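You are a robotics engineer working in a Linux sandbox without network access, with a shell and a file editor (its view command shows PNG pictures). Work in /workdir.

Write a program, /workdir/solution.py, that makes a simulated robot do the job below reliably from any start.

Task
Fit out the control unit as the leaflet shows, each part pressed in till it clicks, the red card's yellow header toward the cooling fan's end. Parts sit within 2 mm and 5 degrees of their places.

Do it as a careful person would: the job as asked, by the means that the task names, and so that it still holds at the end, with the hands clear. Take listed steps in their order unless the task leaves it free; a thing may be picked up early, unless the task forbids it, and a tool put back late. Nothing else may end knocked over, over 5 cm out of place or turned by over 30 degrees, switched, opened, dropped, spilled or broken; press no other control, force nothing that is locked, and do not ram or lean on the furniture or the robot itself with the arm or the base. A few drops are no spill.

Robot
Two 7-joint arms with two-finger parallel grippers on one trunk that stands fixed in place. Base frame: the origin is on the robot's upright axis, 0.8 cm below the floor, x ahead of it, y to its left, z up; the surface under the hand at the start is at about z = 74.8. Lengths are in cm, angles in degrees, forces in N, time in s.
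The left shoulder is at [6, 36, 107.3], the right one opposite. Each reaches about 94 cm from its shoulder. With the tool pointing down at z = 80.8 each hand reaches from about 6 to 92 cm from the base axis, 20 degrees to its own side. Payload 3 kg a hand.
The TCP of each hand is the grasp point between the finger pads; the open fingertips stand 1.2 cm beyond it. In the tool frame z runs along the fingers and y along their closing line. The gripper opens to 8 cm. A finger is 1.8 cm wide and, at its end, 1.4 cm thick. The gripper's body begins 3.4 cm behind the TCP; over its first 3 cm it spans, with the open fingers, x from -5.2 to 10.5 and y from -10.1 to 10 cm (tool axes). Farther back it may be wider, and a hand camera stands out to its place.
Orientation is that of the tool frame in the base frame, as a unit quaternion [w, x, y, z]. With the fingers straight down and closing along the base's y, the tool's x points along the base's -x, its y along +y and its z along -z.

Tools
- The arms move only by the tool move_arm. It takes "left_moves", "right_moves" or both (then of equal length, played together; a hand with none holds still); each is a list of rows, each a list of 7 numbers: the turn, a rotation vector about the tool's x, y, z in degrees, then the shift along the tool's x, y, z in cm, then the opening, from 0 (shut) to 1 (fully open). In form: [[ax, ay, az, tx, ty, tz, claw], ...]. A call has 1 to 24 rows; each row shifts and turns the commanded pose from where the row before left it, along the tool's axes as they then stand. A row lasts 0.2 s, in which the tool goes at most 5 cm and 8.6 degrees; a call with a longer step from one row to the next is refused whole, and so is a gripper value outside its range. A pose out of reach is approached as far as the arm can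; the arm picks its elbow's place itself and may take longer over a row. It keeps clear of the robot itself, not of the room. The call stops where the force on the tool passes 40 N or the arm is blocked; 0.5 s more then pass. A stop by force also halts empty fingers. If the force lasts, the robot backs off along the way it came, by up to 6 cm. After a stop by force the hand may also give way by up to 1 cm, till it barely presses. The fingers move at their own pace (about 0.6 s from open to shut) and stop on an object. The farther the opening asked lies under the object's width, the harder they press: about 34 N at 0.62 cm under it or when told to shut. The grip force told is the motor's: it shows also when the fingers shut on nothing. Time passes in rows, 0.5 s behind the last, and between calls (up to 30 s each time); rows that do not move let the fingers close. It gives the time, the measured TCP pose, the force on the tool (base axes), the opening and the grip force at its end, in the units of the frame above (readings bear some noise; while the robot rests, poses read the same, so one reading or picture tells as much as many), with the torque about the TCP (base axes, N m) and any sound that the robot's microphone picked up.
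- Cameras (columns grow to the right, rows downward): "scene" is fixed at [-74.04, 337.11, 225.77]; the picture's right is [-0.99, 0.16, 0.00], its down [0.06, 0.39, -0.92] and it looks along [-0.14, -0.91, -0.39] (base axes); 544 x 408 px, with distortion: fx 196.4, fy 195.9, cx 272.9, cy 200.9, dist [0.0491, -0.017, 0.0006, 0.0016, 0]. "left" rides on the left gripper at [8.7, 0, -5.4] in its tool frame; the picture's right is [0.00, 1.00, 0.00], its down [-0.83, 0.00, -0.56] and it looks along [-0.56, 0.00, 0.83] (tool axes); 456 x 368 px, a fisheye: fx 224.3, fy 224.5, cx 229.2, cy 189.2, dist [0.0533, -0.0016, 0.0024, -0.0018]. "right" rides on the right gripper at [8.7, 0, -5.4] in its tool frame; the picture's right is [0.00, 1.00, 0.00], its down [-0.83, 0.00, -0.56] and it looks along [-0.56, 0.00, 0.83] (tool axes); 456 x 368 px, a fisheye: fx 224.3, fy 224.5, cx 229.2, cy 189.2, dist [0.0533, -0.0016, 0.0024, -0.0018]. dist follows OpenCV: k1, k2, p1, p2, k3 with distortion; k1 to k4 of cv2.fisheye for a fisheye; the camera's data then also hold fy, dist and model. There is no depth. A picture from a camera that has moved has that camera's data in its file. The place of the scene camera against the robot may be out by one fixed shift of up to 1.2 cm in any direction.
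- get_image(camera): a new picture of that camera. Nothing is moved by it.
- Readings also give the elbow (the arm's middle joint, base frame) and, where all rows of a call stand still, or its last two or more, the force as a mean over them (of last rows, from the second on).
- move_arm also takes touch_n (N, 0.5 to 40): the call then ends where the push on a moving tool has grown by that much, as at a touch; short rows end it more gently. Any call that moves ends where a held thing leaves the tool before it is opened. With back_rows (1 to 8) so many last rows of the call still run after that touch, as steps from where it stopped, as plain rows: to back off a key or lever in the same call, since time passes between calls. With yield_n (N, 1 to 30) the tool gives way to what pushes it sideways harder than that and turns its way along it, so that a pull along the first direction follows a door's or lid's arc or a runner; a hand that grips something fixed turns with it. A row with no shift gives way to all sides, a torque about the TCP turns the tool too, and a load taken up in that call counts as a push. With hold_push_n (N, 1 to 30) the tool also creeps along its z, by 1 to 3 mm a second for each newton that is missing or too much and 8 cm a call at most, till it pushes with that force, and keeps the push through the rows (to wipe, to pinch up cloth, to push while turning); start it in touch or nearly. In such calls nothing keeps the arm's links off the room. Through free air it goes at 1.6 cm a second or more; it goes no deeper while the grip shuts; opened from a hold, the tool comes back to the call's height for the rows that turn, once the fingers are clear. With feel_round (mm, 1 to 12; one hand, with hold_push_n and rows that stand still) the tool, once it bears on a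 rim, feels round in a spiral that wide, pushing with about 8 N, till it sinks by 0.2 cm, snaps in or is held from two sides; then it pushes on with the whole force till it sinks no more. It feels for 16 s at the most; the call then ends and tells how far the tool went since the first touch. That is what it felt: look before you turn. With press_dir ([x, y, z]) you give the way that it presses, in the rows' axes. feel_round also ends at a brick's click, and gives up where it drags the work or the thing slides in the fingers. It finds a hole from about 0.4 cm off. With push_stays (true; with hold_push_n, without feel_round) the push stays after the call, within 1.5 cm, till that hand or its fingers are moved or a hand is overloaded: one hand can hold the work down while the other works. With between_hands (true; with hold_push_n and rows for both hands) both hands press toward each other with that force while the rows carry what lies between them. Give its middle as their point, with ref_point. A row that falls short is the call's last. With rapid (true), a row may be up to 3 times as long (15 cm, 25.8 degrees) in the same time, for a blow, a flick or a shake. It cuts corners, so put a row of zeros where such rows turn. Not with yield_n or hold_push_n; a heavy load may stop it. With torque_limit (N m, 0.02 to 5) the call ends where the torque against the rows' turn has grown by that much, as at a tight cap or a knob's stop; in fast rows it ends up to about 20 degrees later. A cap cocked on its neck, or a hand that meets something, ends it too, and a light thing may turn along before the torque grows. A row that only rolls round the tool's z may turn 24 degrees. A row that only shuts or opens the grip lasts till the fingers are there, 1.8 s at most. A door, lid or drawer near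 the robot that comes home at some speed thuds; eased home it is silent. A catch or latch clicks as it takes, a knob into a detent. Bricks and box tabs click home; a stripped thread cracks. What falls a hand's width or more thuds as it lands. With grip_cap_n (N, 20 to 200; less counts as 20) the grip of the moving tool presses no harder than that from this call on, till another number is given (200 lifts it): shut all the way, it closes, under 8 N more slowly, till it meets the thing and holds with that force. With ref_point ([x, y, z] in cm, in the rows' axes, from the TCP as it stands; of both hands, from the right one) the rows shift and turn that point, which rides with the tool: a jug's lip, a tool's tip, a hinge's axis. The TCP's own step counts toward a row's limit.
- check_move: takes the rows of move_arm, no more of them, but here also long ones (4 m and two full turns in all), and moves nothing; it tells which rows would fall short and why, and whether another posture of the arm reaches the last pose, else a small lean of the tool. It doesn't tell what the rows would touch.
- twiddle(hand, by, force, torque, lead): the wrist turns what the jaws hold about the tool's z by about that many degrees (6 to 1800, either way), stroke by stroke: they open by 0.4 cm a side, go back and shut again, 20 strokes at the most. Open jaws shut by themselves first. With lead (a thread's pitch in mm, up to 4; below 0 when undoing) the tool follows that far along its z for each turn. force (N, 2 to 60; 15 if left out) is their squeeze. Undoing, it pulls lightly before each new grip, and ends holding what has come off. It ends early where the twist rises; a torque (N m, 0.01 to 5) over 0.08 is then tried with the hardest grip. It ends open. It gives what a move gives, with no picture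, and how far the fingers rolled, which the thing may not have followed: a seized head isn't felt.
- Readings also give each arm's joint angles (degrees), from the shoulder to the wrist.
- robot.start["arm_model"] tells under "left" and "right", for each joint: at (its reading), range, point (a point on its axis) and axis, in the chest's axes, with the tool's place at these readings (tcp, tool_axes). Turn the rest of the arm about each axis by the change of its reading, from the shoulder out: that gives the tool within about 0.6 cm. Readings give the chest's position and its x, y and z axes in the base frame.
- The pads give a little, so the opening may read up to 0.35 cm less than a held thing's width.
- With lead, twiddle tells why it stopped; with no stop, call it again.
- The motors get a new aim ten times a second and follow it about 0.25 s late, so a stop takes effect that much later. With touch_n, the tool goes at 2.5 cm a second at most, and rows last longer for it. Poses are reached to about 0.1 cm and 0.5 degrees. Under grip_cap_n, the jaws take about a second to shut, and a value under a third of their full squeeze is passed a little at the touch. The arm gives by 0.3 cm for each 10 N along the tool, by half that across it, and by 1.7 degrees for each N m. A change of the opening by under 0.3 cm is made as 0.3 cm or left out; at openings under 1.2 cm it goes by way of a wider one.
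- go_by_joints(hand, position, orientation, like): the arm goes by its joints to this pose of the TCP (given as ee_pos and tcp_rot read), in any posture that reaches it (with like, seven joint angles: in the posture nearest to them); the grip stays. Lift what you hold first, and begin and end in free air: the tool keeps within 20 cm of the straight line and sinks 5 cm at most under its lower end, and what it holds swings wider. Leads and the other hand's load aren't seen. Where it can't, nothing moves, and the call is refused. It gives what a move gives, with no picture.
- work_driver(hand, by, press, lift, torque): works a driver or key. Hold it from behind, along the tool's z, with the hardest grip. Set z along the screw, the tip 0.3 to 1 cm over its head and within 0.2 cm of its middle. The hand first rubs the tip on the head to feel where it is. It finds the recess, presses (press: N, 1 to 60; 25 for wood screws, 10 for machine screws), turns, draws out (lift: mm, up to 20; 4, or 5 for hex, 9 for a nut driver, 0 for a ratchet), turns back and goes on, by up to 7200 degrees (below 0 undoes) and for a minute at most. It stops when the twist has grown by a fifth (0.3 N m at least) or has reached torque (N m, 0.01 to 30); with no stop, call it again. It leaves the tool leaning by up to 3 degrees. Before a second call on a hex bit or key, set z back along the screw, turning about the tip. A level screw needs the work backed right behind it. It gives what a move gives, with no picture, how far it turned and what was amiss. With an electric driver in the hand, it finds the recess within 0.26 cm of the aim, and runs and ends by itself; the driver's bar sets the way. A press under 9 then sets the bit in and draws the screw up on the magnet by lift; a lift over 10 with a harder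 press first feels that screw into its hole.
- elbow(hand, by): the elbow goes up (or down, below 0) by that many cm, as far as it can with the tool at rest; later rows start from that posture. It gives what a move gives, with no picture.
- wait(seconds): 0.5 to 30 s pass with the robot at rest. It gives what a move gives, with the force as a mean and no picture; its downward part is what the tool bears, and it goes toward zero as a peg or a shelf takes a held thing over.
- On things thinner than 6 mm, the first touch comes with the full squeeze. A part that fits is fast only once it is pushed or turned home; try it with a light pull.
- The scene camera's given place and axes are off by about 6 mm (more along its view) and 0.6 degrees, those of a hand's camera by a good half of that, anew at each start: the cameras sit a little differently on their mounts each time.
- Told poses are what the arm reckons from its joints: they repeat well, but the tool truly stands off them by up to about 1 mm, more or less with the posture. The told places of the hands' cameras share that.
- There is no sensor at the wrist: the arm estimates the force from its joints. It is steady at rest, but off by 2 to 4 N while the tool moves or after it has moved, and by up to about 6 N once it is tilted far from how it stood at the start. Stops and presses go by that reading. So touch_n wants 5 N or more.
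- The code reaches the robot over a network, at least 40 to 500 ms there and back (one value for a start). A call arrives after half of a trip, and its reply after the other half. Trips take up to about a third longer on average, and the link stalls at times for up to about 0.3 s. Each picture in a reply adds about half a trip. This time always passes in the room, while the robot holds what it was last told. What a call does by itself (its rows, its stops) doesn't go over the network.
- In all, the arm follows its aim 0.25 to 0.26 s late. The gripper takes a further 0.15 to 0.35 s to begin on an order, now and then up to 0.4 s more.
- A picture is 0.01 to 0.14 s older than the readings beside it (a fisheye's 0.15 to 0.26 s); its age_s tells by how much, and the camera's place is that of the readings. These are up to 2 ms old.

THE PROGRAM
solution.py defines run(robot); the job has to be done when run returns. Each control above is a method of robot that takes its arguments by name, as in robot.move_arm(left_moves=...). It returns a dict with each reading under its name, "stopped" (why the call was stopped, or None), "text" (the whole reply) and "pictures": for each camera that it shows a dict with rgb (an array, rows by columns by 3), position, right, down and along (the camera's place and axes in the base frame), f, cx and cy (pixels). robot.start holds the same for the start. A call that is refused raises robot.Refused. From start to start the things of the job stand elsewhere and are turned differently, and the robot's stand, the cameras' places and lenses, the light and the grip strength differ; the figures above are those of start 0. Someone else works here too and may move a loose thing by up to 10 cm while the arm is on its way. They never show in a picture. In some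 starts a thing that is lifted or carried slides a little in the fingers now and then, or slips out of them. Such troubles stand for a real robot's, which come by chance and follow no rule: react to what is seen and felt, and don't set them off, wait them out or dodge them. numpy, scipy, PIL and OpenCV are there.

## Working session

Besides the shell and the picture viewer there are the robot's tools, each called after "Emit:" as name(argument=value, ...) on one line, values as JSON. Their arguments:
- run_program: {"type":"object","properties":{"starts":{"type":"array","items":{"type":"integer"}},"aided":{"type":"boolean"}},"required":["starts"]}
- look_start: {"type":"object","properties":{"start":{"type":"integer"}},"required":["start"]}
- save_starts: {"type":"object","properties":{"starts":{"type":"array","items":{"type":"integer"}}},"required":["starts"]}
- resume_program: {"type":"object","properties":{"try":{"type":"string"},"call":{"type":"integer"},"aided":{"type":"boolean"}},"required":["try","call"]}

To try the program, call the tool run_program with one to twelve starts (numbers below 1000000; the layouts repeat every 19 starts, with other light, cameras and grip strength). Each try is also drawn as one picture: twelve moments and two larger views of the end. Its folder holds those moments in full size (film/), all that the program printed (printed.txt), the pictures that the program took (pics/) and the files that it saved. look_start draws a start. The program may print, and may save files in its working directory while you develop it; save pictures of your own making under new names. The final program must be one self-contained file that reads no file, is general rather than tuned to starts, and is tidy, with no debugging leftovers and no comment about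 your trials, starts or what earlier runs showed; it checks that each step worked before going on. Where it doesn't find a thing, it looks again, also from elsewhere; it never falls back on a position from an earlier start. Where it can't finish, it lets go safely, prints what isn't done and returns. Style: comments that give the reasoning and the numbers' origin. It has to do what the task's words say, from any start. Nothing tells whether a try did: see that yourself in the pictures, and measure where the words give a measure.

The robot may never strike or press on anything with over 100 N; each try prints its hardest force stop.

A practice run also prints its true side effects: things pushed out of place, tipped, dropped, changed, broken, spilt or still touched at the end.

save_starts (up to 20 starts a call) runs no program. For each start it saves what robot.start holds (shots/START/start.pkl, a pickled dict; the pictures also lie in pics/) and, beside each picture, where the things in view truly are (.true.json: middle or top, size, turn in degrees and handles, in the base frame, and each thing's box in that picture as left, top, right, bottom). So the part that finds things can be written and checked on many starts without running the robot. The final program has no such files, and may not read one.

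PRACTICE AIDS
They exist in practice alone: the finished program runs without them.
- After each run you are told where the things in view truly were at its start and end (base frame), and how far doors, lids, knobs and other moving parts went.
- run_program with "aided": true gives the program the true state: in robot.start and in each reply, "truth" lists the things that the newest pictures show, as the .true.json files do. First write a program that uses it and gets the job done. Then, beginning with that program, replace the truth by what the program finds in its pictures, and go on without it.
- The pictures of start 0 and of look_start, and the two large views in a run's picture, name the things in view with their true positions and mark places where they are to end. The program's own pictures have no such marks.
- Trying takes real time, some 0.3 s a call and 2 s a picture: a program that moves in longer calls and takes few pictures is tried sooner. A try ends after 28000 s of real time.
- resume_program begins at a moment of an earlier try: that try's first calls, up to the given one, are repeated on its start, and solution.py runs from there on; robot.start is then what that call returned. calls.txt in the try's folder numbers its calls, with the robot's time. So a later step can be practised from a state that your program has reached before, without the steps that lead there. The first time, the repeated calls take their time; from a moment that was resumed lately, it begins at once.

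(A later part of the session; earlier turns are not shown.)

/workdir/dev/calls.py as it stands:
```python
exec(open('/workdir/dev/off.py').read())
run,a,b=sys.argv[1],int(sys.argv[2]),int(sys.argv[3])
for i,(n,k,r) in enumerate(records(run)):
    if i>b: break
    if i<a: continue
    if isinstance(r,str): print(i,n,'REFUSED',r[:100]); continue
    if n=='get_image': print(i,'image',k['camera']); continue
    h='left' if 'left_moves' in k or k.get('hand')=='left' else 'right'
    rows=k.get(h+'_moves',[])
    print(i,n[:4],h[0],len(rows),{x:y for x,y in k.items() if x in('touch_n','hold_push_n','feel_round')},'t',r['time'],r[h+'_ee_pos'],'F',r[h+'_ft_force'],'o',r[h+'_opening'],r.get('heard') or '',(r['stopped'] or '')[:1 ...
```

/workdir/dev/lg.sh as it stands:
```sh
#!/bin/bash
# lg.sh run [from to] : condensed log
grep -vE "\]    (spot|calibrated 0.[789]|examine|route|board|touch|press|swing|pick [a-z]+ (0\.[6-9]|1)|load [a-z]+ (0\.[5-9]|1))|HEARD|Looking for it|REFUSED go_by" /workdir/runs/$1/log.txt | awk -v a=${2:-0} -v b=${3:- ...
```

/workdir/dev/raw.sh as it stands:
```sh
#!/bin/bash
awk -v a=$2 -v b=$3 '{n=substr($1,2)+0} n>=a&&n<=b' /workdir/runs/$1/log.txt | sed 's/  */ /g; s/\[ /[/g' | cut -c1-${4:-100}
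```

Emit:
run_program(starts=[183,175,200,201,203,204])

```text
start 183: the program ran to its end; ended at 2000 s after 945 calls; force stops 0; side effects: none; picture: runs/030_start183/film.png
truly, at the start (base frame, cm): control chassis middle [62.7, 0.3, 76.2], turned 111.0 degrees; plug-in relay middle [63.8, 40.4, 75.2], turned -90.0 degrees; plug-in relay middle [54.8, 20.7, 75.2], turned 155.0 degrees; plug-in relay middle [43.3, 24.6, 75.2], turned -147.0 degrees; cartridge fuse middle [42.9, 29.8, 74.8], turned 169.0 degrees; cartridge fuse middle [84.7, 28.7, 74.8], turned 13.0 degrees; cartridge fuse middle [44.0, 17.0, 74.8], turned 92.0 degrees; three-way terminal block middle [58.0, 31.8, 75.0], turned 25.0 degrees; five-way terminal block middle [42.9, -8.2, 75.0], turned 153.0 degrees; two-way terminal block middle [54.0, 30.1, 75.0], turned 0.0 degrees; four-way terminal block middle [68.9, 23.6, 75.0], turned 16.0 degrees; encoder module middle [71.2, -19.7, 75.0], turned -95.0 degrees; cooling fan middle [47.7, -35.6, 75.0], turned -77.0 degrees; board pillar middle [39.8, -28.2, 74.8], turned 5.0 degrees; board pillar middle [42.0, 5.7, 74.8], turned -120.0 degrees; board pillar middle [49.1, -24.3, 74.8], turned -91.0 degrees
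truly, at the end (base frame, cm): control chassis middle [62.6, 0.2, 76.2], turned 111.0 degrees; plug-in relay middle [57.9, -4.6, 77.7], turned 111.0 degrees; plug-in relay middle [59.5, -8.8, 77.8], turned 111.0 degrees; plug-in relay middle [61.1, -12.9, 77.7], turned -69.0 degrees; cartridge fuse middle [66.9, -11.1, 77.3], turned -70.0 degrees; cartridge fuse middle [65.7, -8.0, 77.2], turned 110.0 degrees; cartridge fuse middle [64.5, -4.8, 77.3], turned 110.0 degrees; three-way terminal block middle [72.6, -7.4, 77.2], turned 111.0 degrees; five-way terminal block middle [70.2, -1.0, 77.2], turned -69.0 degrees; two-way terminal block middle [67.7, 5.3, 77.2], turned 111.0 degrees; four-way terminal block middle [65.3, 11.7, 77.2], turned 111.0 degrees; encoder module middle [56.2, -0.1, 77.9], turned -69.0 degrees; cooling fan middle [53.6, 7.3, 78.5], turned 111.0 degrees; board pillar middle [60.8, 10.0, 77.3], turned -5.0 degrees; board pillar middle [60.9, 0.6, 77.3], turned 19.0 degrees; board pillar middle [57.7, 8.8, 77.3], turned 21.0 degrees
[945] All parts are fitted.
[945] cpu 141 time 2000.2

start 175: the program ran to its end; ended at 2211 s after 874 calls; force stops 0; side effects: none; picture: runs/030_start175/film.png
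truly, at the start (base frame, cm): control chassis middle [71.2, 11.9, 76.9], turned -78.0 degrees; plug-in relay middle [61.8, 43.3, 75.8], turned -113.0 degrees; plug-in relay middle [65.5, 30.7, 75.8], turned 180.0 degrees; plug-in relay middle [53.4, 37.3, 75.8], turned 147.0 degrees; cartridge fuse middle [44.6, 23.6, 75.3], turned 148.0 degrees; cartridge fuse middle [62.7, 51.8, 75.3], turned -64.0 degrees; cartridge fuse middle [53.8, 58.1, 75.3], turned -130.0 degrees; three-way terminal block middle [75.0, 39.5, 75.5], turned 155.0 degrees; five-way terminal block middle [50.0, 30.2, 75.5], turned 44.0 degrees; two-way terminal block middle [58.5, 31.4, 75.5], turned -56.0 degrees; four-way terminal block middle [46.8, 42.9, 75.5], turned 160.0 degrees; encoder module middle [91.0, -14.7, 75.5], turned 16.0 degrees; cooling fan middle [51.4, -10.6, 75.5], turned 158.0 degrees; board pillar middle [52.9, 11.6, 75.3], turned -43.0 degrees; board pillar middle [57.0, -26.9, 75.3], turned 93.0 degrees; board pillar middle [67.9, -22.5, 75.3], turned -141.0 degrees
truly, at the end (base frame, cm): control chassis middle [71.2, 11.9, 76.9], turned -78.0 degrees; plug-in relay middle [75.0, 25.9, 78.6], turned 102.0 degrees; plug-in relay middle [76.0, 21.2, 78.6], turned 103.0 degrees; plug-in relay middle [77.0, 16.4, 78.6], turned -78.0 degrees; cartridge fuse middle [68.4, 25.1, 78.0], turned 102.0 degrees; cartridge fuse middle [69.1, 21.4, 78.1], turned 102.0 degrees; cartridge fuse middle [69.9, 17.7, 78.0], turned 102.0 degrees; three-way terminal block middle [61.5, 21.9, 77.9], turned -78.0 degrees; five-way terminal block middle [63.1, 14.6, 77.9], turned -78.0 degrees; two-way terminal block middle [64.7, 7.2, 77.9], turned -78.0 degrees; four-way terminal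 block middle [66.3, -0.2, 77.9], turned -78.0 degrees; encoder module middle [78.1, 11.2, 78.8], turned 102.0 degrees; cooling fan middle [79.7, 2.7, 79.4], turned 102.0 degrees; board pillar middle [73.0, 11.2, 78.1], turned -18.0 degrees; board pillar middle [75.0, 1.7, 78.1], turned -177.0 degrees; board pillar middle [69.4, 10.4, 78.1], turned -18.0 degrees
[874] All parts are fitted.
[874] cpu 180 time 2210.7

start 200: the program ran to its end; ended at 1856 s after 801 calls; force stops 0; side effects: none; picture: runs/030_start200/film.png
truly, at the start (base frame, cm): control chassis middle [68.4, 14.2, 75.2], turned -89.0 degrees; plug-in relay middle [87.0, 31.8, 74.2], turned -14.0 degrees; plug-in relay middle [75.9, 33.0, 74.2], turned 88.0 degrees; plug-in relay middle [62.9, 60.4, 74.2], turned 11.0 degrees; cartridge fuse middle [82.7, 9.3, 73.8], turned -94.0 degrees; cartridge fuse middle [72.8, 40.9, 73.8], turned 58.0 degrees; cartridge fuse middle [52.2, 46.7, 73.8], turned -77.0 degrees; three-way terminal block middle [50.0, 17.8, 74.0], turned 5.0 degrees; five-way terminal block middle [48.0, -0.7, 74.0], turned -82.0 degrees; two-way terminal block middle [65.5, 37.3, 74.0], turned 39.0 degrees; four-way terminal block middle [54.9, 18.4, 74.0], turned -160.0 degrees; encoder module middle [89.9, -22.9, 74.0], turned 90.0 degrees; cooling fan middle [77.8, -12.9, 74.0], turned 76.0 degrees; board pillar middle [49.7, 30.0, 73.8], turned -37.0 degrees; board pillar middle [55.0, 12.9, 73.8], turned 116.0 degrees; board pillar middle [47.9, 10.5, 73.8], turned 98.0 degrees
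truly, at the end (base frame, cm): control chassis middle [68.3, 14.2, 75.2], turned -89.0 degrees; plug-in relay middle [74.2, 17.1, 76.7], turned 91.0 degrees; plug-in relay middle [74.1, 21.5, 76.7], turned -89.0 degrees; plug-in relay middle [74.0, 25.8, 76.7], turned -89.0 degrees; cartridge fuse middle [68.1, 26.2, 76.2], turned -89.0 degrees; cartridge fuse middle [68.2, 22.8, 76.2], turned 92.0 degrees; cartridge fuse middle [68.2, 19.4, 76.2], turned 91.0 degrees; three-way terminal block middle [61.6, 24.6, 76.1], turned -89.0 degrees; five-way terminal block middle [61.7, 17.9, 76.1], turned 91.0 degrees; two-way terminal block middle [61.9, 11.2, 76.1], turned -89.0 degrees; four-way terminal block middle [62.0, 4.4, 76.1], turned -89.0 degrees; encoder module middle [74.3, 12.4, 76.9], turned -89.0 degrees; cooling fan middle [74.3, 4.7, 77.5], turned -179.0 degrees; board pillar middle [69.8, 13.2, 76.3], turned 4.0 degrees; board pillar middle [66.7, 4.5, 76.3], turned 151.0 degrees; board pillar middle [66.5, 13.2, 76.3], turned 151.0 degrees
[801] All parts are fitted.
[801] cpu 97 time 1855.6

start 201: the program ran to its end; ended at 2864 s after 1499 calls; force stops 0; side effects: none; picture: runs/030_start201/film.png
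truly, at the start (base frame, cm): control chassis middle [59.5, -2.6, 75.8], turned -71.0 degrees; plug-in relay middle [62.4, 30.9, 74.7], turned 40.0 degrees; plug-in relay middle [60.2, 46.7, 74.7], turned 129.0 degrees; plug-in relay middle [63.1, 24.3, 74.7], turned 172.0 degrees; cartridge fuse middle [38.9, 1.8, 74.2], turned 136.0 degrees; cartridge fuse middle [40.8, 14.7, 74.2], turned 107.0 degrees; cartridge fuse middle [39.8, 35.8, 74.2], turned 98.0 degrees; three-way terminal block middle [68.7, 30.5, 74.4], turned 81.0 degrees; five-way terminal block middle [37.0, 8.0, 74.4], turned -103.0 degrees; two-way terminal block middle [43.1, 28.9, 74.4], turned 22.0 degrees; four-way terminal block middle [51.1, 27.3, 74.4], turned -29.0 degrees; encoder module middle [53.9, -35.3, 74.4], turned -14.0 degrees; cooling fan middle [38.2, -14.0, 74.5], turned 16.0 degrees; board pillar middle [46.0, 34.0, 74.3], turned -81.0 degrees; board pillar middle [34.7, -4.0, 74.3], turned -35.0 degrees; board pillar middle [41.7, 21.2, 74.3], turned 132.0 degrees
truly, at the end (base frame, cm): control chassis middle [59.5, -2.6, 75.8], turned -71.0 degrees; plug-in relay middle [64.7, 2.5, 77.5], turned 110.0 degrees; plug-in relay middle [63.1, 7.0, 77.5], turned 110.0 degrees; plug-in relay middle [61.5, 11.6, 77.5], turned 110.0 degrees; cartridge fuse middle [55.1, 10.0, 76.9], turned 110.0 degrees; cartridge fuse middle [56.4, 6.4, 76.9], turned -71.0 degrees; cartridge fuse middle [57.6, 2.9, 76.9], turned 109.0 degrees; three-way terminal block middle [48.8, 6.0, 76.8], turned -71.0 degrees; five-way terminal block middle [51.3, -1.0, 76.9], turned 109.0 degrees; two-way terminal block middle [53.7, -8.0, 76.8], turned -71.0 degrees; four-way terminal block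 middle [56.2, -15.1, 76.8], turned 109.0 degrees; encoder module middle [66.5, -2.5, 77.7], turned -71.0 degrees; cooling fan middle [69.1, -10.6, 78.3], turned -161.0 degrees; board pillar middle [58.0, -4.3, 77.0], turned 171.0 degrees; board pillar middle [61.1, -13.3, 77.0], turned 170.0 degrees; board pillar middle [64.6, -12.1, 77.0], turned -161.0 degrees
[1499] Not fitted: 5-way terminal block
[1499] cpu 231 time 2863.5

start 203: the program ran to its end; ended at 1828 s after 821 calls; force stops 0; side effects: none; picture: runs/030_start203/film.png
truly, at the start (base frame, cm): control chassis middle [54.7, 12.8, 76.5], turned -78.0 degrees; plug-in relay middle [40.2, 34.0, 75.5], turned -112.0 degrees; plug-in relay middle [37.6, 26.9, 75.5], turned -16.0 degrees; plug-in relay middle [69.0, 21.8, 75.5], turned 170.0 degrees; cartridge fuse middle [52.8, 43.7, 75.0], turned -43.0 degrees; cartridge fuse middle [53.6, 32.4, 75.0], turned -161.0 degrees; cartridge fuse middle [31.0, 20.7, 75.0], turned -58.0 degrees; three-way terminal block middle [64.9, 33.8, 75.1], turned -113.0 degrees; five-way terminal block middle [41.6, -1.4, 75.1], turned 19.0 degrees; two-way terminal block middle [42.7, 9.7, 75.1], turned -47.0 degrees; four-way terminal block middle [57.6, 37.0, 75.1], turned 81.0 degrees; encoder module middle [54.3, -6.4, 75.1], turned -118.0 degrees; cooling fan middle [62.3, -23.8, 75.2], turned 142.0 degrees; board pillar middle [49.1, -13.3, 75.0], turned -54.0 degrees; board pillar middle [32.0, 15.5, 75.0], turned 152.0 degrees; board pillar middle [34.7, 6.3, 75.0], turned -11.0 degrees
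truly, at the end (base frame, cm): control chassis middle [54.7, 12.8, 76.5], turned -78.0 degrees; plug-in relay middle [60.3, 17.2, 78.1], turned -78.0 degrees; plug-in relay middle [59.3, 21.7, 78.2], turned -77.0 degrees; plug-in relay middle [58.3, 26.3, 78.1], turned 103.0 degrees; cartridge fuse middle [51.9, 25.5, 77.6], turned 102.0 degrees; cartridge fuse middle [52.7, 21.9, 77.6], turned 103.0 degrees; cartridge fuse middle [53.5, 18.3, 77.6], turned -79.0 degrees; three-way terminal block middle [45.3, 22.4, 77.5], turned -78.0 degrees; five-way terminal block middle [46.9, 15.3, 77.5], turned -78.0 degrees; two-way terminal block middle [48.4, 8.2, 77.5], turned -78.0 degrees; four-way terminal block middle [50.0, 1.1, 77.5], turned -78.0 degrees; encoder module middle [61.4, 12.1, 78.3], turned -79.0 degrees; cooling fan middle [63.0, 3.9, 79.0], turned -168.0 degrees; board pillar middle [53.0, 11.3, 77.7], turned 162.0 degrees; board pillar middle [58.4, 2.9, 77.7], turned -167.0 degrees; board pillar middle [56.4, 12.1, 77.7], turned -168.0 degrees
[821] All parts are fitted.
[821] cpu 115 time 1827.6

start 204: the program ran to its end; ended at 1871 s after 917 calls; force stops 0; side effects: none; picture: runs/030_start204/film.png
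truly, at the start (base frame, cm): control chassis middle [48.4, 21.7, 76.8], turned -89.0 degrees; plug-in relay middle [47.9, 43.2, 75.8], turned -59.0 degrees; plug-in relay middle [55.9, 47.8, 75.8], turned 69.0 degrees; plug-in relay middle [54.1, 57.5, 75.8], turned -37.0 degrees; cartridge fuse middle [69.4, 21.5, 75.4], turned 106.0 degrees; cartridge fuse middle [38.6, 55.1, 75.4], turned -97.0 degrees; cartridge fuse middle [39.7, 43.2, 75.4], turned 116.0 degrees; three-way terminal block middle [63.0, 24.6, 75.6], turned 86.0 degrees; five-way terminal block middle [32.5, 40.2, 75.6], turned 93.0 degrees; two-way terminal block middle [65.5, 38.2, 75.6], turned 138.0 degrees; four-way terminal block middle [48.4, -0.3, 75.6], turned -26.0 degrees; encoder module middle [65.0, -8.0, 75.6], turned -33.0 degrees; cooling fan middle [77.5, 6.4, 75.6], turned -37.0 degrees; board pillar middle [70.7, 1.1, 75.4], turned 134.0 degrees; board pillar middle [34.5, -4.0, 75.4], turned 17.0 degrees; board pillar middle [65.2, -2.3, 75.4], turned -174.0 degrees
truly, at the end (base frame, cm): control chassis middle [48.4, 21.7, 76.8], turned -89.0 degrees; two-way terminal block middle [41.7, 18.7, 77.8], turned -89.0 degrees; four-way terminal block middle [41.8, 11.7, 77.8], turned 90.0 degrees; cooling fan middle [54.5, 11.9, 79.2], turned -179.0 degrees; board pillar middle [50.0, 11.8, 77.9], turned -180.0 degrees; board pillar middle [46.7, 11.8, 77.9], turned 150.0 degrees; logic card middle [48.3, 16.3, 79.6], turned -89.0 degrees; ear plug tub middle [47.1, -84.0, 77.4], turned -85.0 degrees; leaflet middle [82.6, 41.4, 88.2], turned -85.0 degrees; lens cleaner bottle middle [55.4, -87.3, 78.4], turned -85.0 degrees; barrier cream bottle middle [47.8, -92.0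, 79.4], turned -85.0 degrees; pocket torch middle [56.1, -95.3, 78.8], turned -85.0 degrees; issue tray middle [70.1, -89.0, 75.9], turned -85.0 degrees
[917] All parts are fitted.
[917] cpu 129 time 1871.4
```

```bash
cd /workdir; for s in 183 175 200 201 203 204; do echo "== $s"; dev/lg.sh 030_start$s; done; grep -n "3-way terminal block is in" runs/030_start201/log.txt
```

```text
== 183
[21] rest [62.9 -28.7] 0.59 0.43 1.0|[60] rest [63.4 -28.7] 0.59 0.46 1.0|[79] close_on 0.0 2.72|[81] the fingers missed the orange relay.|[103] rest [63.4 -28.8] 0.6 0.53 1.0|[129] SLIP|ok|ok|ok|ok|ok|ok|[398] load right 0.21 0.97 [0.61 0.02 -0.15] [-0. 0.3 0. ]|ok|[439] SLIP|[453] locate blue fuse [64.2 -2.9 77.2] 1.0|[475] located [63.59 -2.94 76.81] [-0.9 0.01 -0.44] 0.79|ok|ok|ok|[625] load left 0.25 0.25 [-0.01 0. -0.05] [0. -0.9 -0. ]|ok|[661] load left 0.35 0.35 [-0.02 0.01 -0.05] [0. -0.3 -0. ]|ok|ok|ok|[795] locate 5-way blk [69.4 0.2 78.4] 0.46|[813] located [70.46 -0.93 77.77] [-0. 0.71 0.7 ] 0.42|[816] pick left 0.53 [0.04 0.03 -0.03 0. -0.15 -0.14] 0.6|[825] load left 0.44 0.81 [-1.03 -0.01 0.19] [0.1 -0.1 -0.1]|ok|ok|ok|[945] All parts are fitted.|[945] cpu 141 time 2000.2|
== 175
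[21] rest [66.9 -13.7] 0.28 0.55 0.92|[63] rest [66.7 -13.8] 0.28 0.52 0.92|ok|ok|ok|ok|ok|ok|ok|ok|ok|ok|ok|ok|ok|ok|[752] load right 0.17 0.86 [0.16 -0.02 0.37] [0.1 -0.7 -0.1]|ok|[782] SLIP|ok|ok|[874] All parts are fitted.|[874] cpu 180 time 2210.7|
== 200
[21] rest [63.9 -13.8] 0.53 0.6 1.0|[60] rest [63.9 -13.9] 0.5 0.75 1.04|ok|ok|ok|ok|ok|ok|ok|ok|ok|ok|ok|ok|ok|ok|ok|ok|ok|[801] All parts are fitted.|[801] cpu 97 time 1855.6|
== 201
[21] rest [52.4 -27.1] 0.69 0.62 1.0|[60] rest [52.1 -26.9] 0.68 0.63 1.0|[71] pick left 0.0 [0. 0. 0. -0. -0. 0.] 2.0|[71] the orange relay is no longer where it was.|[92] rest [52.1 -26.8] 0.69 0.53 1.0|ok|ok|ok|[260] locate encoder module [65.3 -2.9 77.1] 0.95|[279] located [66.49 -2.44 78.44] [-0. -0.01 1. ] 0.96|ok|ok|ok|ok|ok|ok|[523] load right 0.3 0.3 [0. -0. 0.01] [0. 0.1 -0. ]|ok|ok|ok|ok|[671] load right 0.48 0.48 [0.07 0.02 -0.01] [-0. 0.6 0. ]|ok|[724] locate 5-way blk [50.5 0.2 77.9] 0.18|[742] locate 5-way blk [51.7 -2.6 77.9] 0.18|[781] rest [52.1 -26.9] 0.69 0.66 1.0|[802] rest [52.1 -26.9] 0.68 0.59 1.0|[816] locate 5-way blk [52.1 -5. 75.9] 0.7|[834] locate 5-way blk [52.1 -5. 75.9] 0.21|[851] no 5-way blk is in sight.|[872] rest [52.1 -26.6] 0.69 0.66 1.0|[893] rest [52.1 -26.9] 0.69 0.64 1.0|[909] locate 5-way blk [48.6 8.4 76.7] 0.11|[928] locate 5-way blk [51.4 4.8 75.9] 0.07|[928] no 5-way blk is in sight.|[949] rest [52.1 -27. ] 0.67 0.61 1.0|[970] rest [52.1 -26.7] 0.68 0.59 1.0|[982] locate 5-way blk [56.4 -18.9 75.5] 0.19|[997] locate 5-way blk [59.2 -17.7 75.9] 0.09|[997] no 5-way blk is in sight.|[1018] rest [52.1 -26.9] 0.69 0.67 1.0|[1039] rest [52.1 -26.8] 0.68 0.57 1.0|[1053] locate 5-way blk [51.7 3.4 75.9] 0.43|[1069] locate 5-way blk [51.7 3.4 75.9] 0.13|[1088] no 5-way blk is in sight.|[1109] rest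 [52.1 -26.7] 0.68 0.61 1.0|[1130] rest [52.1 -26.9] 0.69 0.66 1.0|[1146] locate 5-way blk [51.4 -2.8 77.5] 0.07|[1146] no 5-way blk is in sight.|[1167] rest [52.1 -26.9] 0.68 0.61 1.0|[1188] rest [52.1 -26.8] 0.69 0.51 1.0|[1200] locate 5-way blk [50.8 6. 76.7] 0.11|[1219] locate 5-way blk [58.8 -17.6 75.9] 0.07|[1219] no 5-way blk is in sight.|[1240] rest [52.1 -26.9] 0.68 0.67 1.0|[1261] rest [52.1 -27. ] 0.67 0.61 1.0|[1275] locate 5-way blk [53.7 -11. 75.9] 0.35|[1293] locate 5-way blk [52.5 -0.2 79.9] 0.12|[1311] no 5-way blk is in sight.|[1332] rest [52.1 -26.8] 0.68 0.55 1.0|[1353] rest [52.1 -26.9] 0.68 0.66 1.0|[1369] locate 5-way blk [51.4 -2.8 77.5] 0.07|[1369] no 5-way blk is in sight.|[1390] rest [52.1 -26.8] 0.67 0.54 1.0|[1411] rest [52.1 -26.7] 0.68 0.57 1.0|[1423] locate 5-way blk [56.4 -18.9 75.5] 0.07|[1423] no 5-way blk is in sight.|ok|ok|[1499] Not fitted: 5-way blk|[1499] cpu 231 time 2863.5|
== 203
[21] rest [55.7 -15.9] 0.58 0.54 1.08|[60] rest [55.7 -15.7] 0.59 0.6 1.08|[77] close_on 0.0 2.9|[79] the fingers missed the orange relay.|[101] rest [55.7 -15.7] 0.59 0.56 1.08|ok|ok|ok|[244] load left 0.0 0.96 [-0.79 0.01 0.08] [-0. 0.1 0.1]|ok|ok|ok|ok|[418] load left 0.36 0.59 [-0.03 0. -0.94] [-0. -0.1 0. ]|[421] load left 0.27 1.0 [0.07 0.02 0.9 ] [-0. -0.6 0. ]|ok|ok|[530] load right 0.35 0.35 [-0.04 -0.01 -0.08] [-0. -0.6 0. ]|ok|[574] load left 0.45 0.45 [-0.02 0.01 -0.04] [0. -0.4 -0. ]|ok|[610] load left 0.45 0.45 [-0.02 0. -0.03] [-0. 0.2 0. ]|ok|ok|ok|ok|ok|ok|[821] All parts are fitted.|[821] cpu 115 time 1827.6|
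== 204
[21] rest [52.8 -9.2] 0.61 0.47 1.0|[60] rest [52.9 -9.2] 0.62 0.51 1.0|ok|ok|ok|[201] SLIP|[241] SLIP|ok|ok|ok|ok|[468] load right 0.13 0.95 [0.37 -0.01 0.37] [0. -3. 0.]|ok|[483] no hand can get at the pillar.|[504] rest [53. -9.2] 0.6 0.62 1.0|ok|[565] pick left 0.0 [0. 0. 0. 0. -0. 0.] 9.6|[565] the pillar is no longer where it was.|[588] rest [53.1 -9.1] 0.63 0.44 1.0|ok|ok|ok|ok|ok|[789] SLIP|ok|ok|ok|[917] All parts are fitted.|[917] cpu 129 time 1871.4|
190:[677] The 3-way terminal block is in.
```

```bash
cd /workdir && dev/raw.sh 030_start201 236 262 | cut -c1-150; dev/raw.sh 030_start201 695 724 | cut -c1-150; dev/raw.sh 030_start183 770 795 | cut -c1-150; python3 dev/calls.py 030_start201 703 712 | cut -c1-330
```

```text
[240] route left left True 0.0 483.5
[243] load left 0.89 0.89 [-0.06 0.03 -0.03] [0. -0.1 0. ]
[243] board 0.84 [-0.01 0.04 0.03 0. 0. 0.03]
[246] Looking for it: the encoder module slipped out of the fingers.
[260] locate encoder module [65.3 -2.9 77.1] 0.95
[703] route right right True 0.5 1452.1
[706] load right 1.0 1.0 [0.05 0.02 0.02] [-0.1 0.3 0.1]
[706] board 0.98 [0.03 -0.05 0.01 0. 0. 0.2 ]
[709] Looking for it: the 5-way terminal block slipped out of the fingers.
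[724] locate 5-way terminal block [50.5 0.2 77.9] 0.18
[773] route left left True 0.6 1633.3
[776] load left 0.97 0.97 [0.11 0.01 0.01] [0.1 0.6 -0.1]
[776] board 0.97 [-0.04 -0.03 0.06 0. 0. 0.12]
[779] Looking for it: the 5-way terminal block slipped out of the fingers.
[795] locate 5-way terminal block [69.4 0.2 78.4] 0.46
703 move r 12 {} t 1452.1 [53.5, 27.0, 83.94] F [-0.9, -1.2, -0.4] o 4.16  
704 move r 20 {} t 1456.9 [51.36, -0.92, 83.75] F [-2.6, -0.7, 1.7] o 4.16  
705 wait r 0 {} t 1458.2 [51.35, -0.9, 83.74] F [-2.5, -0.8, 1.8] o 4.16  
706 image right
707 move r 1 {} t 1459.2 [51.35, -1.0, 83.93] F [-2.2, -1.1, 0.7] o 4.16  
708 move r 9 {'touch_n': 8} t 1461.5 [51.32, -0.94, 79.67] F [-2.2, -2.2, 2.8] o 3.2  stopped in row 9 (right hand): the held thing left the tool; the commanded pose is now the measured one
709 wait r 0 {} t 1463.1 [51.3, -0.95, 79.67] F [-1.6, -2.4, 2.6] o 0.0  
710 move r 2 {} t 1464.3 [51.32, -0.98, 82.63] F [-1.3, -1.7, 0.3] o 0.0  
711 move r 5 {} t 1466.5 [58.72, 3.31, 90.93] F [0.3, -2.3, 0.0] o 8.0  
712 wait r 0 {} t 1467.8 [58.72, 3.3, 90.93] F [0.4, -2.4, 0.0] o 8.0  
```

```bash
cd /workdir && python3 dev/calls.py 030_start201 712 742 | grep image | tr '\n' ' '; cat dev/pics.py | cut -c1-220 | head -50; cat src/40_view.py
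```

```text
713 image right 716 image right 720 image left 724 image right 727 image right 731 image left 735 image right 739 image left 742 image left exec(open('/workdir/dev/off.py').read())
# pics.py run ncols scale idx... : pictures with the board and load models drawn on
def dev_views(run,want=None):
    rs=records(run); start=next(rs)[2]; link=Link(FakeRobot(start))
    for i,(n,k,r) in enumerate(rs,1):
        if isinstance(r,str): continue
        if n!='get_image': link.reply=r; continue
        if want is not None and i>max(want): return
        if want is not None and i not in want: continue
        cur=link.reply; link.reply=start; a=Arm(link,k['camera']); link.reply=cur
        d=r.get('dev'); sc=Scene()
        if d:
            a.mount,a.palette=d['mount'],d['palette']; a.offsets=d.get('offsets',a.offsets); sc.board,sc.scale=d['board'],d['scale']; sc.fitted=[SEATS[j] for j in d['fitted']]
            if d.get('outline') is not None:
                sc.outline=d['outline']; sc.clutter=Boxes(*d['clutter']); sc.rest=Boxes(*d['rest']) if 'rest' in d else Boxes(); sc.loss=np.ones(GRID.shape[:2])
                sc.top=cv2.fillConvexPoly(np.zeros(GRID.shape[:2],np.uint8),np.int32((sc.outline-GRID[0,0])/CELL)[...,::-1].copy(),1)
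            if d['load']: kd=KINDS[d['load'][0]]; a.load=Thing(kd,d['load'][1],boxes_of(kd.solids,sc.scale),{})
            sc.things=[Thing(None if t[0] is None else KINDS[t[0]],t[1],Boxes([np.eye(4)],t[2]) if t[0] is None else boxes_of(KINDS[t[0]].solids,sc.scale),{}) for t in d['things']]
        v=View(r['pictures'][k['camera']],a); v.index=i; v.truth=r.get('truth',[]); v.scene=sc
        yield v
def overlay(v,sc=1,dots=True):
    im=cv2.resize(np.clip(v.rgb,0,255).astype(np.uint8),None,fx=sc,fy=sc,interpolation=cv2.INTER_CUBIC); s=v.scene; b=copy(v); b.held=Boxes()
    def draw(view,solids,pose,col):
        for _,_,px,_ in visible_outlines(view,solids,pose,s.scale,Boxes()):
            for p in px: cv2.circle(im,tuple(np.round((p+.5)*sc-.5).astype(int).tolist()),0 if sc<2 else 1,col,-1)
    if dots and v.arm.palette is not None:
        draw(v,LANDMARKS,s.board,(255,255,0))
        if v.arm.load: draw(b,v.arm.load.kind.outlined,v.tool@v.arm.load.pose,(255,0,255))
        for t in s.things:
            if t.kind: draw(v,t.kind.outlined,t.pose,(0,255,255))
    im=np.ascontiguousarray(im[::-1,::-1]); cv2.putText(im,str(v.index),(4,18),0,.6,(255,255,255),2)
    return im
if __name__=='__main__' and len(sys.argv)>4:
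    sheet([overlay(v,float(sys.argv[3])) for v in dev_views(sys.argv[1],[int(x) for x in sys.argv[4:]])],int(sys.argv[2]),flip=False)
# ------------------------------------------------------------------ pictures

# Weights of red, green and blue for the board's own edges: black sockets and bright green
# ones against the dark green board, and that against its pale chassis.
BOARD_CONTRASTS = {"socket": (2, -4, 0), "header": (0, 3, 0), "circuit board": (-1.5, 0, 0)}
WHITE_WARMTH = 0.3  # against the bench, which is bluish


def told_pose(picture):
    return frame(picture["right"], picture["along"], picture["position"])


class View:
    """A hand camera's picture with its fisheye model."""

    def __init__(self, picture, arm):
        self.arm, self.joints, self.opening = arm, arm.joints, arm.opening
        self.rgb = np.asarray(picture["rgb"], np.float32)
        self.told = told_pose(picture)
        self.pose = self.true_pose(arm.mount, arm.offsets)
        self.tool = self.true_pose(np.zeros(6), arm.offsets) @ inverse(arm.told_mount)
        self.focal = np.array([picture["f"], picture["fy"]])
        self.centre = np.array([picture["cx"], picture["cy"]])
        self.lens = np.r_[1, picture["dist"]][::-1]
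        self.held = arm.load.boxes.grown(0.3).at(self.tool @ arm.load.pose) if arm.load else Boxes()
        self.known = {}

    def true_pose(self, mount, offsets):
        return self.arm.kinematics.correction(self.joints, offsets) @ self.told @ nudge(mount)

    @property
    def eye(self):
        return self.pose[:3, 3]

    def pixels(self, points, pose=None):
        pose = self.pose if pose is None else pose
        q = (points - pose[:3, 3]) @ pose[:3, :3]
        r = np.hypot(q[..., 0], q[..., 1]) + 1e-9
        angle = np.arctan2(r, q[..., 2])
        return q[..., :2] * (angle * np.polyval(self.lens, angle ** 2) / r)[..., None] * self.focal + self.centre

    def on_level(self, pixels, height):
        """The points at this height that the pixels show."""
        m = (pixels - self.centre) / self.focal
        r = np.linalg.norm(m, axis=-1, keepdims=True) + 1e-9
        angle = r
        for _ in range(6):
            angle = r / np.polyval(self.lens, angle ** 2)
        rays = np.concatenate([m / r * np.sin(angle), np.cos(angle)], -1) @ self.pose[:3, :3].T
        return self.eye + rays * (height - self.eye[2]) / np.minimum(rays[..., 2:], -0.02)

    def framed(self, pixels, margin=5):
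        """Which pixels lie in the picture and in the lens's circle, whose radius is about 1.1 focal lengths."""
        inside = (pixels >= margin) & (pixels < np.array(self.rgb.shape[1::-1]) - margin)
        return inside.all(-1) & (np.linalg.norm(pixels - self.centre, axis=-1) < 1.08 * self.focal[0] - margin)

    def sees(self, points, blockers=Boxes()):
        """Which points are in the picture and not behind the hand, its load or the blockers."""
        front = hand_boxes(self.opening)[:8].grown(0.12).at(self.tool)  # the rest of the hand lies behind the camera
        return self.framed(self.pixels(points)) & ~(front + self.held + blockers).hide(self.eye, points)

    def looks_down_on(self, point):
        return unit(self.eye - point)[2] > 0.62  # 52 degrees off the vertical

    def sample(self, image, pixels):
        grid = pixels.astype(np.float32).reshape(len(pixels), -1, 2)
        values = cv2.remap(image, grid[..., 0], grid[..., 1], cv2.INTER_LINEAR, borderMode=cv2.BORDER_REPLICATE)
        return values.reshape(pixels.shape[:-1] + image.shape[2:])

    @cached_property
    def tints(self):
        """Brightness, warmth (red over blue) and greenness, relative to the bench near by.

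        The bench is the one large thing of even colour, so this takes out the camera's cast and the light.
        """
        def split(relative):
            light = relative.mean(2)
            red, green, blue = np.moveaxis(relative / (light[..., None] + 0.08), 2, 0)
            return light, red - blue, green - (red + blue) / 2

        smooth = cv2.GaussianBlur(self.rgb, (0, 0), 0.7)
        small = cv2.resize(smooth, None, fx=0.25, fy=0.25, interpolation=cv2.INTER_AREA)
        light, warmth, greenness = split(small / self.arm.palette)
        weight = ((abs(warmth) < 0.11) & (abs(greenness) < 0.06) & (light > 0.6) & (light < 1.6)).astype(np.float32)
        bench = ((cv2.GaussianBlur(small * weight[..., None], (0, 0), 4) + 0.01 * self.arm.palette)
                 / (cv2.GaussianBlur(weight, (0, 0), 4)[..., None] + 0.01))
        light, warmth, greenness = split(smooth / cv2.resize(bench, self.rgb.shape[1::-1]))
        overexposed = np.clip((smooth[..., 0] - 235) / 12, 0, 1)  # which robs white of its warmth
        return light, warmth + overexposed * np.maximum(WHITE_WARMTH - warmth, 0), greenness

    def likeness(self, colour):
        """A picture that is higher by about 1 on things of this colour than on what lies round them."""
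        if colour not in self.known:
            self.known[colour] = self.work_out(colour).astype(np.float32)
        return self.known[colour]

    def work_out(self, colour):
        if colour in BOARD_CONTRASTS:
            return self.rgb / self.arm.palette @ BOARD_CONTRASTS[colour]
        if colour in ("pale", "dark"):
            return np.log(self.rgb.mean(2) + 15) * (1 if colour == "pale" else -1)
        light, warmth, greenness = self.tints
        if colour == "bench":
            return 1 - np.maximum(np.hypot(warmth / 0.25, greenness / 0.16), abs(np.log(light + 0.01)) / 1.3)
        if colour == "white":
            cream = np.clip(warmth, -0.1, WHITE_WARMTH) - np.maximum(warmth - 1.5 * WHITE_WARMTH, 0)
            shade = 0.6 * np.clip(light - 1, 0, 0.4) + 2 * np.minimum(light - 0.55, 0)
            return np.maximum(3.2 * cream + shade - 2 * np.maximum(abs(greenness) - 0.05, 0), -0.3)
        if colour == "black":
            return np.clip((0.77 - light) / 0.4 - 5 * np.maximum(np.hypot(warmth - 0.13, 2 * greenness) - 0.25, 0), 0, 1.1)
        if colour == "bright green":  # a terminal block has 2.2 times the circuit board's excess of green
            excess = greenness * (light + 0.08)
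            return (excess / np.median(np.r_[excess[greenness > 0.12], [0.17] * 2000]) - 1) / 1.2
        if colour == "green":
            return np.clip(greenness / 0.42 - np.maximum(warmth - 0.3, 0), -0.3, 1.1)
        return np.clip(warmth / (-0.5 if colour == "blue" else 1.1), -0.2, 1.1)
```

```bash
cd /workdir && cat src/45_edges.py | sed -n 1,112p; python3 dev/zoomat.py 030_start201 51.3 -1 77 6 713 716 720 724 727 731 735 739
```

```text
# -------------------------------------------------- fitting outlines to edges

@dataclass
class Edges:
    """Points of a model's outline (its frame, scale 1), and the picture's edges found for them."""
    view: View
    points: np.ndarray
    pixels: np.ndarray
    normals: np.ndarray
    sought: int

    def misses(self, pose, scale, camera=None):
        return ((self.view.pixels(place(pose, scale * self.points), camera) - self.pixels) * self.normals).sum(1)


def outline(view, solid, pose, scale):
    """Points about 3 pixels apart on a solid's outline as the camera sees it, with steps outward and along it."""
    eye = place(inverse(pose), view.eye) / scale
    vertices = solid.shrunk(solid.bevel).vertices(1.0)
    rays = (vertices - eye) @ frame(Z + 0.3 * X, solid.middle - eye)[:3, :3]
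    ring = vertices[cv2.convexHull(np.float32(rays[:, :2] / np.maximum(rays[:, 2:], 0.1)), returnPoints=False)[:, 0]]
    spacing = 3 * np.linalg.norm(rays, axis=1).mean() / view.focal[0]
    points, steps = [], []
    for a, b in zip(ring, np.roll(ring, -1, 0)):
        length = np.linalg.norm(b - a)
        count = int(np.clip(length / spacing, 1, 30))
        keep_off = min(0.08 / (length + 1e-6), 0.5)  # blur rounds the corners
        outward = unit(np.cross(b - a, a - eye))
        along = keep_off + (1 - 2 * keep_off) * (np.arange(count)[:, None] + 0.5) / count
        points.append(a + (b - a) * along + solid.bevel * outward)
        steps.append(np.tile([0.02 * outward, 0.02 * unit(b - a)], (count, 1, 1)))
    return np.vstack(points), *np.vstack(steps).transpose(1, 0, 2)


def visible_outlines(view, solids, pose, scale, blockers):
    """For each solid: its colour, its outline's visible points, their pixels and the outward normals there."""
    own = boxes_of(solids, scale).at(pose)
    for i, solid in enumerate(solids):
        points, outward, along = outline(view, solid, pose, scale)
        world = place(pose, scale * np.array([points, points + along, points - outward]))
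        # The model's other solids hide a point if they are well in front of it, or behind it in the same colour.
        others, rays = np.arange(len(solids)) != i, unit(world[0] - view.eye)
        alike = others & [s.colour == solid.colour for s in solids]
        seen = (view.sees(world[0], blockers) & ~own[others].hide(view.eye, world[0] - 0.3 * rays)
                & ~own[alike].grown(-0.05).hide(view.eye, world[0] + 2 * rays))
        seen &= rays[:, 2] < -0.25  # flatter rays pass over the bench, and the room is full of other edges
        if seen.any():
            pixels, along, inside = view.pixels(world[:, seen])
            normals = unit(along - pixels)[:, ::-1] * (1, -1)
            yield solid.colour, points[seen], pixels, normals * np.sign(((pixels - inside) * normals).sum(1))[:, None]


def find_edges(view, solids, pose, scale, reach, blockers):
    """Look across the outline, so many pixels to each side, for where the solid's colour ends."""
    offsets = np.arange(-reach - 2, reach + 2.1, 0.5)
    found, sought = [(np.zeros((0, 3)), np.zeros((0, 2)), np.zeros((0, 2)))], 0
    for colour, points, pixels, normals in visible_outlines(view, solids, pose, scale, blockers):
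        across = pixels[:, None] + offsets[:, None] * normals[:, None]
        beside = normals[:, None, ::-1] * (1, -1)
        likeness = view.likeness(colour)
        if colour == "green":  # against the circuit board only its brightness tells
            likeness = 0.5 * likeness + 0.7 * view.likeness("bright green")
        profile, colours = (np.mean([view.sample(image, across + k * beside) for k in (-1, 0, 1)], 0) for image in (likeness, view.rgb))
        fall = -2 * gaussian_filter1d(profile, 1.3, axis=1, order=1)  # per pixel
        left, middle, right = fall[:, :-2], fall[:, 1:-1], fall[:, 2:]
        peaks = middle * (middle >= left) * (middle > right) * (abs(offsets[1:-1]) <= reach)
        rows, best = np.arange(len(points)), (peaks * np.exp(-0.5 * (offsets[1:-1] / (1.2 * reach)) ** 2)).argmax(1)
        offset = offsets[1 + best]
        # A part's likeness is not linear in the colours, which shifts its edges; the colours tell just where they lie.
        change = gaussian_filter1d(profile[..., None] if colour in BOARD_CONTRASTS else colours, 1.0, axis=1, order=1)
        for _ in range(3):
            near = np.exp(-0.5 * ((offsets - offset[:, None]) / 1.3) ** 2)
            step = np.einsum("nm,nmc->nc", near, change)
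            weights = near * np.maximum(np.einsum("nmc,nc->nm", change, step), 0) ** 2 + 1e-9 * near
            offset = weights @ offsets / weights.sum(1)
        strong = peaks[rows, best] > 0.05  # a full step, blurred over 3 pixels, gives 0.3
        found.append((points[strong], (pixels + offset[:, None] * normals)[strong], normals[strong]))
        sought += len(points)
    return Edges(view, *map(np.vstack, zip(*found)), sought)


def agreement(edges, pose, scale):
    """The share of the visible outline that has an edge within a pixel."""
    return sum((abs(e.misses(pose, scale)) < 1).sum() for e in edges) / max(sum(e.sought for e in edges), 20)


def softened(misses, width):
    """Misses that count less and less beyond this width (Cauchy's loss), as they are likely to be other edges."""
    return np.sign(misses) * width * np.sqrt(np.log1p((misses / width) ** 2))


def fit_pose(views, solids, scale, pose, leeway, reaches, blockers=Boxes()):
    """Move a model till its outline lies on the pictures' edges; gives the pose and the agreement.

    The leeway holds directions of shift and turn in the model's frame, each as long as it is uncertain.
    """
    start, x = pose, np.zeros(len(leeway))
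    for reach in reaches:
        edges = [find_edges(view, solids, pose, scale, reach, blockers) for view in views]

        def misses(x):
            off = np.concatenate([e.misses(start @ nudge(x @ leeway), scale) for e in edges])
            # The 15 or so points along an edge are off together, by about 0.3 pixels.
            return np.r_[softened(off, reach / 3), 0.3 * np.sqrt(15) * x]

        x = least_squares(misses, x, max_nfev=12).x
        pose = start @ nudge(x @ leeway)
    return pose, agreement(edges, pose, scale)


def nearest_views(views, point):
    """All but the three pictures from farthest away, which show a thing at this point too small and aslant."""
```

View /workdir/view/a.png

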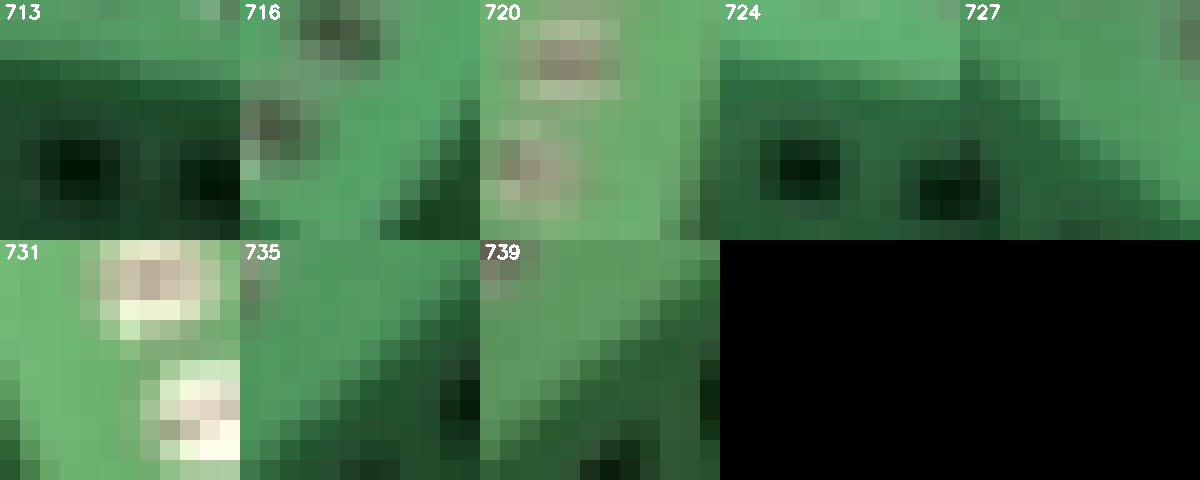

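```bash
cd /workdir && python3 dev/zoomat.py 030_start201 51.3 -1 77 55 713 716 720 724 727 731 735 739 742; cat src/57_marks.py; sed -n 112,122p src/45_edges.py
```

```text
# ------------------------------------------------------- which end is the top

def marks_of(kind):
    """What tells a part's top: a tone, spots that have it, spots that don't, and the way their face looks."""
    def spots(xs, ys, zs):
        return np.array(list(itertools.product(xs, ys, zs)), float)

    x, y, z = np.array(kind.size) / 2
    if kind.ways:  # wire entries on both sides, above the middle
        entries = 0.762 * (np.arange(kind.ways) - (kind.ways - 1) / 2)
        return [("dark", spots(entries, [side * y], (0.4, 0.5, 0.6)), spots(entries, [side * y], (-0.5, -0.2)), side * Y)
                for side in (-1, 1)]
    if kind is PILLAR:  # the pin, which shows from all round, but not from an end
        return [("white", spots([0], [0], (1.5, 1.6, 1.7)), spots([0], [0], (-1.6, -1.7, -1.8)), None)]
    if kind is CARD:  # the yellow header, against the chips at the other end
        return [("pale", spots([3], (-1, 0, 1), [0.3]), spots([-3], (-1, 0, 1), [-0.5]), Z)]
    if kind is FAN:  # the hub, against the frame's corners; underneath it is as black as they are
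        return [("pale", spots((-0.2, 0.2), (-0.2, 0.2), [z]), spots((-1.55, 1.55), (-1.55, 1.55), [z]), Z)]
    across = np.linspace(-0.55, 0.55, 7) * x  # the rating, printed across the top
    return [("dark" if kind.colour in ("white", "yellow") else "pale",
             spots(across, (-0.12, 0, 0.12), [z]), spots(across, (-0.7, -0.55, 0.55, 0.7), [z]), Z)]


def facing_marks(kind, pose, scale, eye):
    """The marks that face the eye, with their spots in the base frame."""
    for tone, marked, plain, normal in marks_of(kind):
        toward = unit(eye - place(pose, scale * marked.mean(0))) @ pose[:3, :3]
        if abs(toward[2]) < 0.5 if normal is None else toward @ normal > 0.33:
            yield tone, place(pose, scale * marked), place(pose, scale * plain)


def mark_strengths(kind, pose, scale, view, blockers):
    """How clearly the picture shows each of the marks that this pose puts in its view."""
    return [np.subtract(*(view.sample(view.likeness(tone), view.pixels(p)).mean() for p in (marked, plain)))
            for tone, marked, plain in facing_marks(kind, pose, scale, view.eye)
            if view.sees(np.vstack([marked, plain]), blockers).all()]


def telling_strength(kind):
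    """A blank face gives 0.05 at the most, faint print 0.15, wire entries about 0.5 and the other marks more."""
    return 0.4 if kind in (PILLAR, CARD, FAN) else 0.25 if kind.ways else 0.11


def card_on_right_face(pose, scale, views):
    """The card's outline is the same from both faces. It lies face down if the pictures show red in place of its can."""
    can = place(pose, [scale * CARD.size[2] / 2 * Z])
    face_down = np.median([view.sample(view.likeness("warm"), view.pixels(can)) for view in views]) > 0.6
    return pose @ shift(2 * scale * np.array(PLATE.middle)) @ turn(X * 180) if face_down else pose


def lookalike_poses(kind, pose):
    """The poses that differ in how the part would go into its socket, but hardly in its outline."""
    if kind is CARD:
        return [pose, pose @ turn(Z * 180)]
    if kind is PILLAR and abs(pose[2, 2]) > 0.9:  # it cannot stand on its pin
        return [pose]
    x, y, z = kind.size
    quarters = [turn(axis * 90) for axis, a, b in ((X, y, z), (Y, x, z)) if abs(a - b) < 0.3]
    return [pose @ quarter @ flip for quarter in [np.eye(4)] + quarters for flip in (np.eye(4), turn(X * 180))]


    """All but the three pictures from farthest away, which show a thing at this point too small and aslant."""
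    return sorted(views, key=lambda view: np.linalg.norm(view.eye - point))[:-3]


def calibrate(views, pose, scale, reaches):
    """Fit the board's pose and scale, the cameras' mounts and the joints' offsets to pictures of the board.

    Gives the pose, the scale and the worst picture's agreement, which is low if the board was moved meanwhile.
    """
    arms = list(dict.fromkeys(view.arm for view in views))
    # From the data sheet: so far is a mount off, and so far the joints, if the tool is off by 1 mm.
```

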